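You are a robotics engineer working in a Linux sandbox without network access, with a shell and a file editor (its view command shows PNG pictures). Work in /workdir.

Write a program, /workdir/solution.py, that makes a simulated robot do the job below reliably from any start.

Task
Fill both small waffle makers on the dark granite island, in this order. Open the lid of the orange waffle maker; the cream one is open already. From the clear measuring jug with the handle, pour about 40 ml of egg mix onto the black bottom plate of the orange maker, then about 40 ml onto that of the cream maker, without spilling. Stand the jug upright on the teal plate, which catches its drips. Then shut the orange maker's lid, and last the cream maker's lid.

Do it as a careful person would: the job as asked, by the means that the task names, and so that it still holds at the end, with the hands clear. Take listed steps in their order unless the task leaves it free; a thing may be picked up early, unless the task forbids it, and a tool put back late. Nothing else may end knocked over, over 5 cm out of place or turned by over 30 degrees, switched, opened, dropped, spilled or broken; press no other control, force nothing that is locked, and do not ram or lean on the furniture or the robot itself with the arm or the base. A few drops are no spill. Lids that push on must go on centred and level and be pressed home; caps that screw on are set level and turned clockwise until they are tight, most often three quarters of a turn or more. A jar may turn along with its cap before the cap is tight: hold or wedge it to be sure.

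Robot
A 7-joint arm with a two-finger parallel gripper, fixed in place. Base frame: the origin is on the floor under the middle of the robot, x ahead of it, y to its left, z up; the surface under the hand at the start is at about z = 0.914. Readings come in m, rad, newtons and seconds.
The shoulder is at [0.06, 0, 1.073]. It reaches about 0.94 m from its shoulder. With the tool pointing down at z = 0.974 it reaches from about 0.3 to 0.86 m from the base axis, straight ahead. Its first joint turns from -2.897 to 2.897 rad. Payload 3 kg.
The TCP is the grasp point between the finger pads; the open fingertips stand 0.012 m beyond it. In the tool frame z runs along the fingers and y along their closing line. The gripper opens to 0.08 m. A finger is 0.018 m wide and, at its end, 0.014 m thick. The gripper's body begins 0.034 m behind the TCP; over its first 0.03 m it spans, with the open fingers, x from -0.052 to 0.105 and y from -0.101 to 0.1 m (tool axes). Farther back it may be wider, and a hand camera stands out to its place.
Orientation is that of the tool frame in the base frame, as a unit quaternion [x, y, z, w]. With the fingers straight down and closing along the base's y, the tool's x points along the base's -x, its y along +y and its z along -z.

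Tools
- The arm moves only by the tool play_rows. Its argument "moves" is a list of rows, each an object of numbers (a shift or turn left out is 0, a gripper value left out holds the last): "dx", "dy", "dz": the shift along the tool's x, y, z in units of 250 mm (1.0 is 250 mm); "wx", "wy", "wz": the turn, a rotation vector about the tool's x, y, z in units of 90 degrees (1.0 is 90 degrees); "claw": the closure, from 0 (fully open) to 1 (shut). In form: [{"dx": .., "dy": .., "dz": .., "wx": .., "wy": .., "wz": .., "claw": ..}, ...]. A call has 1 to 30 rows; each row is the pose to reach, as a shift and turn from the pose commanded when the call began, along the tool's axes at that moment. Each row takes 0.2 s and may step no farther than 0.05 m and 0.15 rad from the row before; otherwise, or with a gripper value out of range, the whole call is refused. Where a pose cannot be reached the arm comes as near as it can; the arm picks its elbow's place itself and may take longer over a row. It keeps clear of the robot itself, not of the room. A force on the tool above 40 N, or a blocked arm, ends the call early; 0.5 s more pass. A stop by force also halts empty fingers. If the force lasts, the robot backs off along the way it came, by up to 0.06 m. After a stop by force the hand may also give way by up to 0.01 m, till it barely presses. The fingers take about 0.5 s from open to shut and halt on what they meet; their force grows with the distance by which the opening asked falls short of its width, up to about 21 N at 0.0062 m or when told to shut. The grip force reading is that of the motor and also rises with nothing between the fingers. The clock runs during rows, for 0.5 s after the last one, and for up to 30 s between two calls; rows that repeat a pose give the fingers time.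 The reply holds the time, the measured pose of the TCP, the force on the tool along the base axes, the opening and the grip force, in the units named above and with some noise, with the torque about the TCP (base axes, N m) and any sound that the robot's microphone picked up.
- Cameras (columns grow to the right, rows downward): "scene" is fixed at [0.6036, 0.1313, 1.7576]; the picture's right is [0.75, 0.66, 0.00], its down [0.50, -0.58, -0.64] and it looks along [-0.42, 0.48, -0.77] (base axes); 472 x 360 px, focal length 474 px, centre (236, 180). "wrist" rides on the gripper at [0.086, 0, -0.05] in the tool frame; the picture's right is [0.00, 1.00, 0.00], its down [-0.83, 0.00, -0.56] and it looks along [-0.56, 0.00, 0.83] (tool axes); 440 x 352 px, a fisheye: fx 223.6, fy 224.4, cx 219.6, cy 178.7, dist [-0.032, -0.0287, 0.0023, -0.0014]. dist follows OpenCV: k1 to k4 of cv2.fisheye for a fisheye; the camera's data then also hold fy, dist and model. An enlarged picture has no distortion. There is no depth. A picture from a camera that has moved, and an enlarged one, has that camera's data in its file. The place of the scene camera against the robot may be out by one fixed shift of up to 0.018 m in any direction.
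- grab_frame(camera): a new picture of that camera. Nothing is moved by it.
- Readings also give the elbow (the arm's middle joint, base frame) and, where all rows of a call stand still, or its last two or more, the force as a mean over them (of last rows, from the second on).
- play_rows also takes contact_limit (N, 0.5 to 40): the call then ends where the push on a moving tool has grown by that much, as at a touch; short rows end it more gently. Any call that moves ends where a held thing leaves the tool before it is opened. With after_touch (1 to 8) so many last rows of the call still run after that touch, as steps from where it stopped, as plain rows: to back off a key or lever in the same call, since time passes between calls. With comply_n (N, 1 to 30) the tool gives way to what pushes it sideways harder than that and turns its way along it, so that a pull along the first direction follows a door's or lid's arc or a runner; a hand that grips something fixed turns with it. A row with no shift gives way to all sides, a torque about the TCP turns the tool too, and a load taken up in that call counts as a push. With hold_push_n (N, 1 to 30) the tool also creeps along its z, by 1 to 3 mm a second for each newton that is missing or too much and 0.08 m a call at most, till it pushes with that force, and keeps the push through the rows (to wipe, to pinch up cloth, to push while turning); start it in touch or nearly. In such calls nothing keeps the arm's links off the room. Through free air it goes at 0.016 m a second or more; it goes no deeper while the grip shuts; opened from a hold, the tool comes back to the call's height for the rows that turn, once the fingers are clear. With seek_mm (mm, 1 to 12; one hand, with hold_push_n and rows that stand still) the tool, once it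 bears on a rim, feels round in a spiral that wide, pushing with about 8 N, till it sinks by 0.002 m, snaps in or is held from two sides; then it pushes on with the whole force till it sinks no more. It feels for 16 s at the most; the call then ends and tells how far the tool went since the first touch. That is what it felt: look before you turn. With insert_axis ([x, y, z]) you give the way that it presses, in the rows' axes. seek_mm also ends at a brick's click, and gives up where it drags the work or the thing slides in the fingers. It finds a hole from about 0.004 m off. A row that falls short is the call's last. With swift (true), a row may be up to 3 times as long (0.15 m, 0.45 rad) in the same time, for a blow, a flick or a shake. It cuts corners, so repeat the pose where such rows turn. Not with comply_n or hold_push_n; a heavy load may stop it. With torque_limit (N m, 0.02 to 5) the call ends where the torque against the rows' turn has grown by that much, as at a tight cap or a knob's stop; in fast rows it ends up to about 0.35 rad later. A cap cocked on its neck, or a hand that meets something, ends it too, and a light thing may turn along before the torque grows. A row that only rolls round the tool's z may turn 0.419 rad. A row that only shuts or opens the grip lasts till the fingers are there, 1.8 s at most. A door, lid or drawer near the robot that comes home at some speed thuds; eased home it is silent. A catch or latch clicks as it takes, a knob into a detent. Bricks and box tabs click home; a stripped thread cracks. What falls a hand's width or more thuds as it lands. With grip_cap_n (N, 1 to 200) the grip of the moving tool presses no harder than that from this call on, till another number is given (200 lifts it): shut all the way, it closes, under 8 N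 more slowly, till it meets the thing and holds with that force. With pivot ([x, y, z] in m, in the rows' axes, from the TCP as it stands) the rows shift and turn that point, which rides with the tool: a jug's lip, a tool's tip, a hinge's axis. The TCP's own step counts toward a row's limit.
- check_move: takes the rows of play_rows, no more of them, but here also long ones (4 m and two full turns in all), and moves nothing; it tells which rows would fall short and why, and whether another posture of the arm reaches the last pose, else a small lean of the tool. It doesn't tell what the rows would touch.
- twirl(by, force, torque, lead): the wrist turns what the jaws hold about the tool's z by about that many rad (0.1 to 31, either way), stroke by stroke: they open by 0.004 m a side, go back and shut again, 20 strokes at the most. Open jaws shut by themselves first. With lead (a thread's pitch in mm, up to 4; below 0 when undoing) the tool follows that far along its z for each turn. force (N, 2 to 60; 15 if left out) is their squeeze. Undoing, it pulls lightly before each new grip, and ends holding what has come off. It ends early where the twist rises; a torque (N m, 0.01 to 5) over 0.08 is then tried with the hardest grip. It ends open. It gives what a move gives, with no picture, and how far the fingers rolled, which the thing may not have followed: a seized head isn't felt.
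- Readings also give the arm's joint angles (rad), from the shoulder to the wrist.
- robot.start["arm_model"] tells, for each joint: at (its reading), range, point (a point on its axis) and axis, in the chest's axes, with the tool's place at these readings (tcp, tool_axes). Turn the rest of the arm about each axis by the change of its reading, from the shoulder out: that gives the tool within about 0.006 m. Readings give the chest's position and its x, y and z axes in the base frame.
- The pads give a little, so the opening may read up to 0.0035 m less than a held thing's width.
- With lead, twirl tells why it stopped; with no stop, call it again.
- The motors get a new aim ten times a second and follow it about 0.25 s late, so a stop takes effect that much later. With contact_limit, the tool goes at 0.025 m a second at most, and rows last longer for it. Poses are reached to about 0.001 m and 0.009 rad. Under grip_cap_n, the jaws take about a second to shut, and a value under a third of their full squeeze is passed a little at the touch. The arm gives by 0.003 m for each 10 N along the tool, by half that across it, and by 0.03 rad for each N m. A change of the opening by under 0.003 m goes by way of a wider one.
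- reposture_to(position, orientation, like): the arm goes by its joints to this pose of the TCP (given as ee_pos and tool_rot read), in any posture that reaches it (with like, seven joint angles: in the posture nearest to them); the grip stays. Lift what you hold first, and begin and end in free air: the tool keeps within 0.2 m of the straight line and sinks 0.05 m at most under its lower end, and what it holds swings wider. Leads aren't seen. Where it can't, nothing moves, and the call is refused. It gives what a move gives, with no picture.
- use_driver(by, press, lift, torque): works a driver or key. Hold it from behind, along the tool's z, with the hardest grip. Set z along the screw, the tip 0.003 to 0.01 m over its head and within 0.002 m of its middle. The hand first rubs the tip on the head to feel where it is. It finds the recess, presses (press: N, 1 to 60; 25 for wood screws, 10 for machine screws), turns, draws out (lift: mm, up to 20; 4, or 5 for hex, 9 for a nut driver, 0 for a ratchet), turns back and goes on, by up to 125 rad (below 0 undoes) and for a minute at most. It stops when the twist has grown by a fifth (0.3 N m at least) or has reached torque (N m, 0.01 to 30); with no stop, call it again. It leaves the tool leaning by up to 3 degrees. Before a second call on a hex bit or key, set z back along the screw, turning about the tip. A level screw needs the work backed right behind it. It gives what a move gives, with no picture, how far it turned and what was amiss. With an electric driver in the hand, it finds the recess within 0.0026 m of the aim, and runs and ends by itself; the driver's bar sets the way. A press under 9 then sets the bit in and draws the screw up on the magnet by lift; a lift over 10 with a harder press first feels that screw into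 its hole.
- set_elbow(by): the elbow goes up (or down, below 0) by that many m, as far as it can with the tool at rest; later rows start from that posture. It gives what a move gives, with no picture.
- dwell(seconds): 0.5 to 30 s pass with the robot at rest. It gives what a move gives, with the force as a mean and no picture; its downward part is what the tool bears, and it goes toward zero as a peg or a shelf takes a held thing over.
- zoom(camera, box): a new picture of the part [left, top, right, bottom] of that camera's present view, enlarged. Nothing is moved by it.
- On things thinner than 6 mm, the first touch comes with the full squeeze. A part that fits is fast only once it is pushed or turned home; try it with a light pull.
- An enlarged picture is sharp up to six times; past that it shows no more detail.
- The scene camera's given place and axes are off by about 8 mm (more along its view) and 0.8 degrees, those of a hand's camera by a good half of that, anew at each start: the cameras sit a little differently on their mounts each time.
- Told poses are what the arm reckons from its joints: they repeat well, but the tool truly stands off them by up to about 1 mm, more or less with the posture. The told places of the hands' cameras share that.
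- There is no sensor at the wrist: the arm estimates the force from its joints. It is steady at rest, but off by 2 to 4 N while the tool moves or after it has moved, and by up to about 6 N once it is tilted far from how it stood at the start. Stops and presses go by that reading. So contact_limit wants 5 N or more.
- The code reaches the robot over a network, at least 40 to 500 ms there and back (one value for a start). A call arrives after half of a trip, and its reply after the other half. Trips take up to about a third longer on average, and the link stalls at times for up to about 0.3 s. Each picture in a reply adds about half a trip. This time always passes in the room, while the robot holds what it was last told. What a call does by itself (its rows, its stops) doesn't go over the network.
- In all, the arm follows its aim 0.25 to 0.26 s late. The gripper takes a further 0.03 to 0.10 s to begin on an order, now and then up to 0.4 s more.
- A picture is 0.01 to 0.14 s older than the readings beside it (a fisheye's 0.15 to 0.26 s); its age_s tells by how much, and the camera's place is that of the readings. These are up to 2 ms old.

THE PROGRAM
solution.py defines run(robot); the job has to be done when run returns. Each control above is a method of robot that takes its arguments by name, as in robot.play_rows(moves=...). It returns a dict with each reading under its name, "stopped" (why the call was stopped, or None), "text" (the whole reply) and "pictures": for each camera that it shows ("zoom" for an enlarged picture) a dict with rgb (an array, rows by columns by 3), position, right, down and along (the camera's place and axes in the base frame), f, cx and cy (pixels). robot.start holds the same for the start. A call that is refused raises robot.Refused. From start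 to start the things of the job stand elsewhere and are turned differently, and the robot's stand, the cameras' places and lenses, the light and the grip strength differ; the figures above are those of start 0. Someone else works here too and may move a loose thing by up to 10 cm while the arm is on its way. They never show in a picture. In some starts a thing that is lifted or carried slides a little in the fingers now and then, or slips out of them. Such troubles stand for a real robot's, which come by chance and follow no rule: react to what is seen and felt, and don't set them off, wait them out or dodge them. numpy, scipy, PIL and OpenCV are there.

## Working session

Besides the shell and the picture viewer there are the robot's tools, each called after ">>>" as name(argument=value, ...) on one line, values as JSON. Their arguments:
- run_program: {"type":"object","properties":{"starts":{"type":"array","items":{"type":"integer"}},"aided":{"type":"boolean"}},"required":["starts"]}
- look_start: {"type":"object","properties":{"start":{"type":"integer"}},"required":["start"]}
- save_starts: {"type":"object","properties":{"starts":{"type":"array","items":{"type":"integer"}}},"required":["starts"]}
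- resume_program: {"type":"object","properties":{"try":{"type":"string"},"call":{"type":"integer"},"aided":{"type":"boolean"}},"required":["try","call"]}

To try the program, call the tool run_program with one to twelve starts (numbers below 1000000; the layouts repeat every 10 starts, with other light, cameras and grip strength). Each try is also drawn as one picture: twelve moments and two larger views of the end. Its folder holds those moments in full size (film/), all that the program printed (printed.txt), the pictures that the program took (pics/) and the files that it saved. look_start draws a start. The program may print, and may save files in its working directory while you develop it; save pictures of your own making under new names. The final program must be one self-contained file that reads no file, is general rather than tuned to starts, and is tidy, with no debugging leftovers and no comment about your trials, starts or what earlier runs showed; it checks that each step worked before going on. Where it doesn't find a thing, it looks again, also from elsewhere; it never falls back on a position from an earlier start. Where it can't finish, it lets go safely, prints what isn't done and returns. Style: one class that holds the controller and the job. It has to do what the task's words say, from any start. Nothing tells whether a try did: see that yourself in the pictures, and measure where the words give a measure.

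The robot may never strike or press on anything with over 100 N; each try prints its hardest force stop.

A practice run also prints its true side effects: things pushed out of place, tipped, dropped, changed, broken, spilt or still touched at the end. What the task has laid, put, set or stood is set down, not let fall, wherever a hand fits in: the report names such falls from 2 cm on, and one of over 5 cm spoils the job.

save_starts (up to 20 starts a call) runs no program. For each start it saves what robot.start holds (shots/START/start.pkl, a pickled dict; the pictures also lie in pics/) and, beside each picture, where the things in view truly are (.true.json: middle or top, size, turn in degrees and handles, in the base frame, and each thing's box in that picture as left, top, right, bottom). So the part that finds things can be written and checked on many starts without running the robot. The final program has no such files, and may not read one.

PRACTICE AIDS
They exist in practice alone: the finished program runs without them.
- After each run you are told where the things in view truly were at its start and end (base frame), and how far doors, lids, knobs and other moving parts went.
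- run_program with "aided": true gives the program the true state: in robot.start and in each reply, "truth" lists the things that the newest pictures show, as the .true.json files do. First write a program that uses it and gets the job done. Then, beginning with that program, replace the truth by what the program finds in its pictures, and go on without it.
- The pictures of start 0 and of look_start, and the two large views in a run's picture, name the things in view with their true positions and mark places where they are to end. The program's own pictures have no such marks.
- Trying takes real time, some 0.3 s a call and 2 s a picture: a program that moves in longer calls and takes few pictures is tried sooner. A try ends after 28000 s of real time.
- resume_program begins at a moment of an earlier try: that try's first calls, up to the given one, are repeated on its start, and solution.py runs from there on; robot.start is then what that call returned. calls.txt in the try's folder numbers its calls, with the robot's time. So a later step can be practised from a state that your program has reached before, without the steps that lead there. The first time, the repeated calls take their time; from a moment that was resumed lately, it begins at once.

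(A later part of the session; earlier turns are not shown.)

View /workdir/tmp/ends039.png

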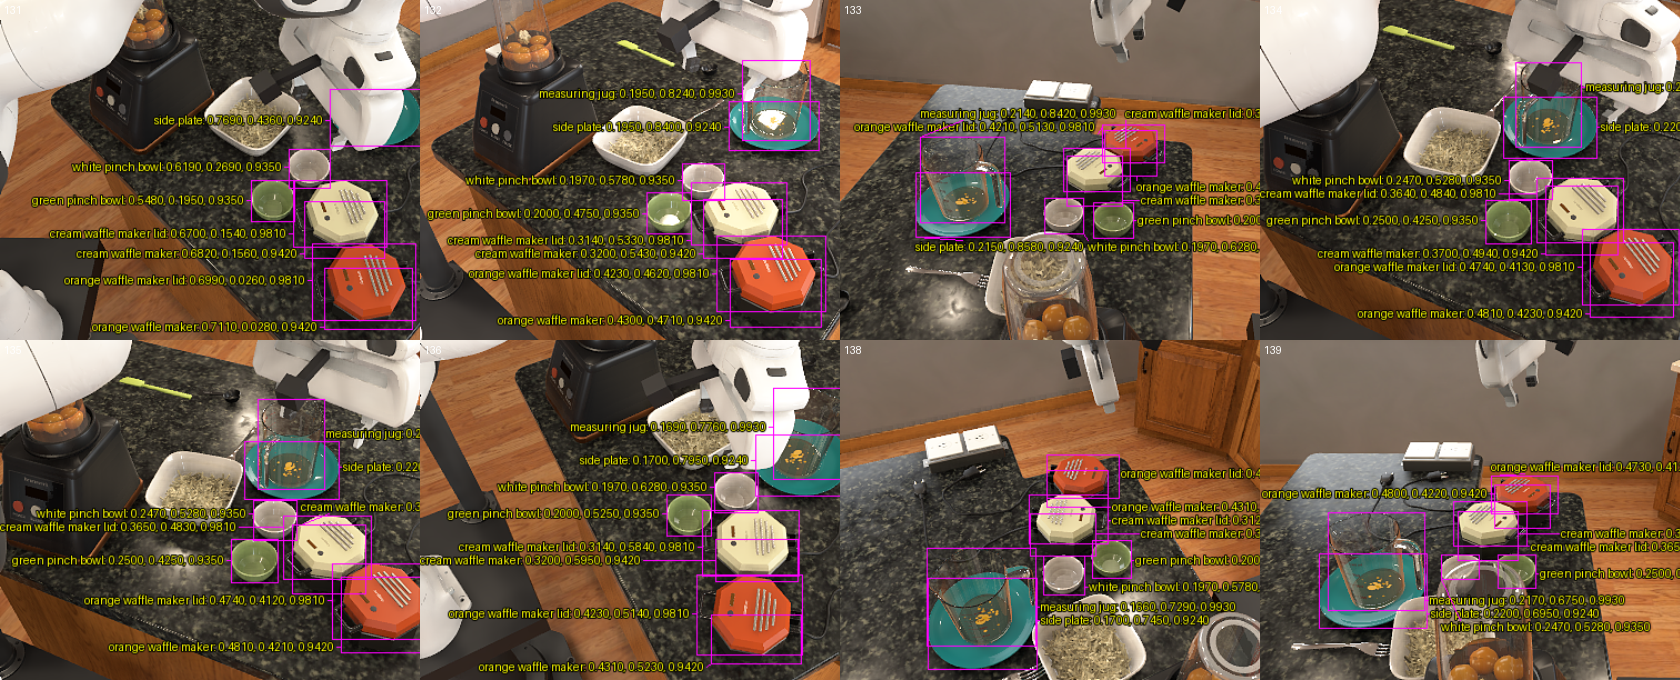

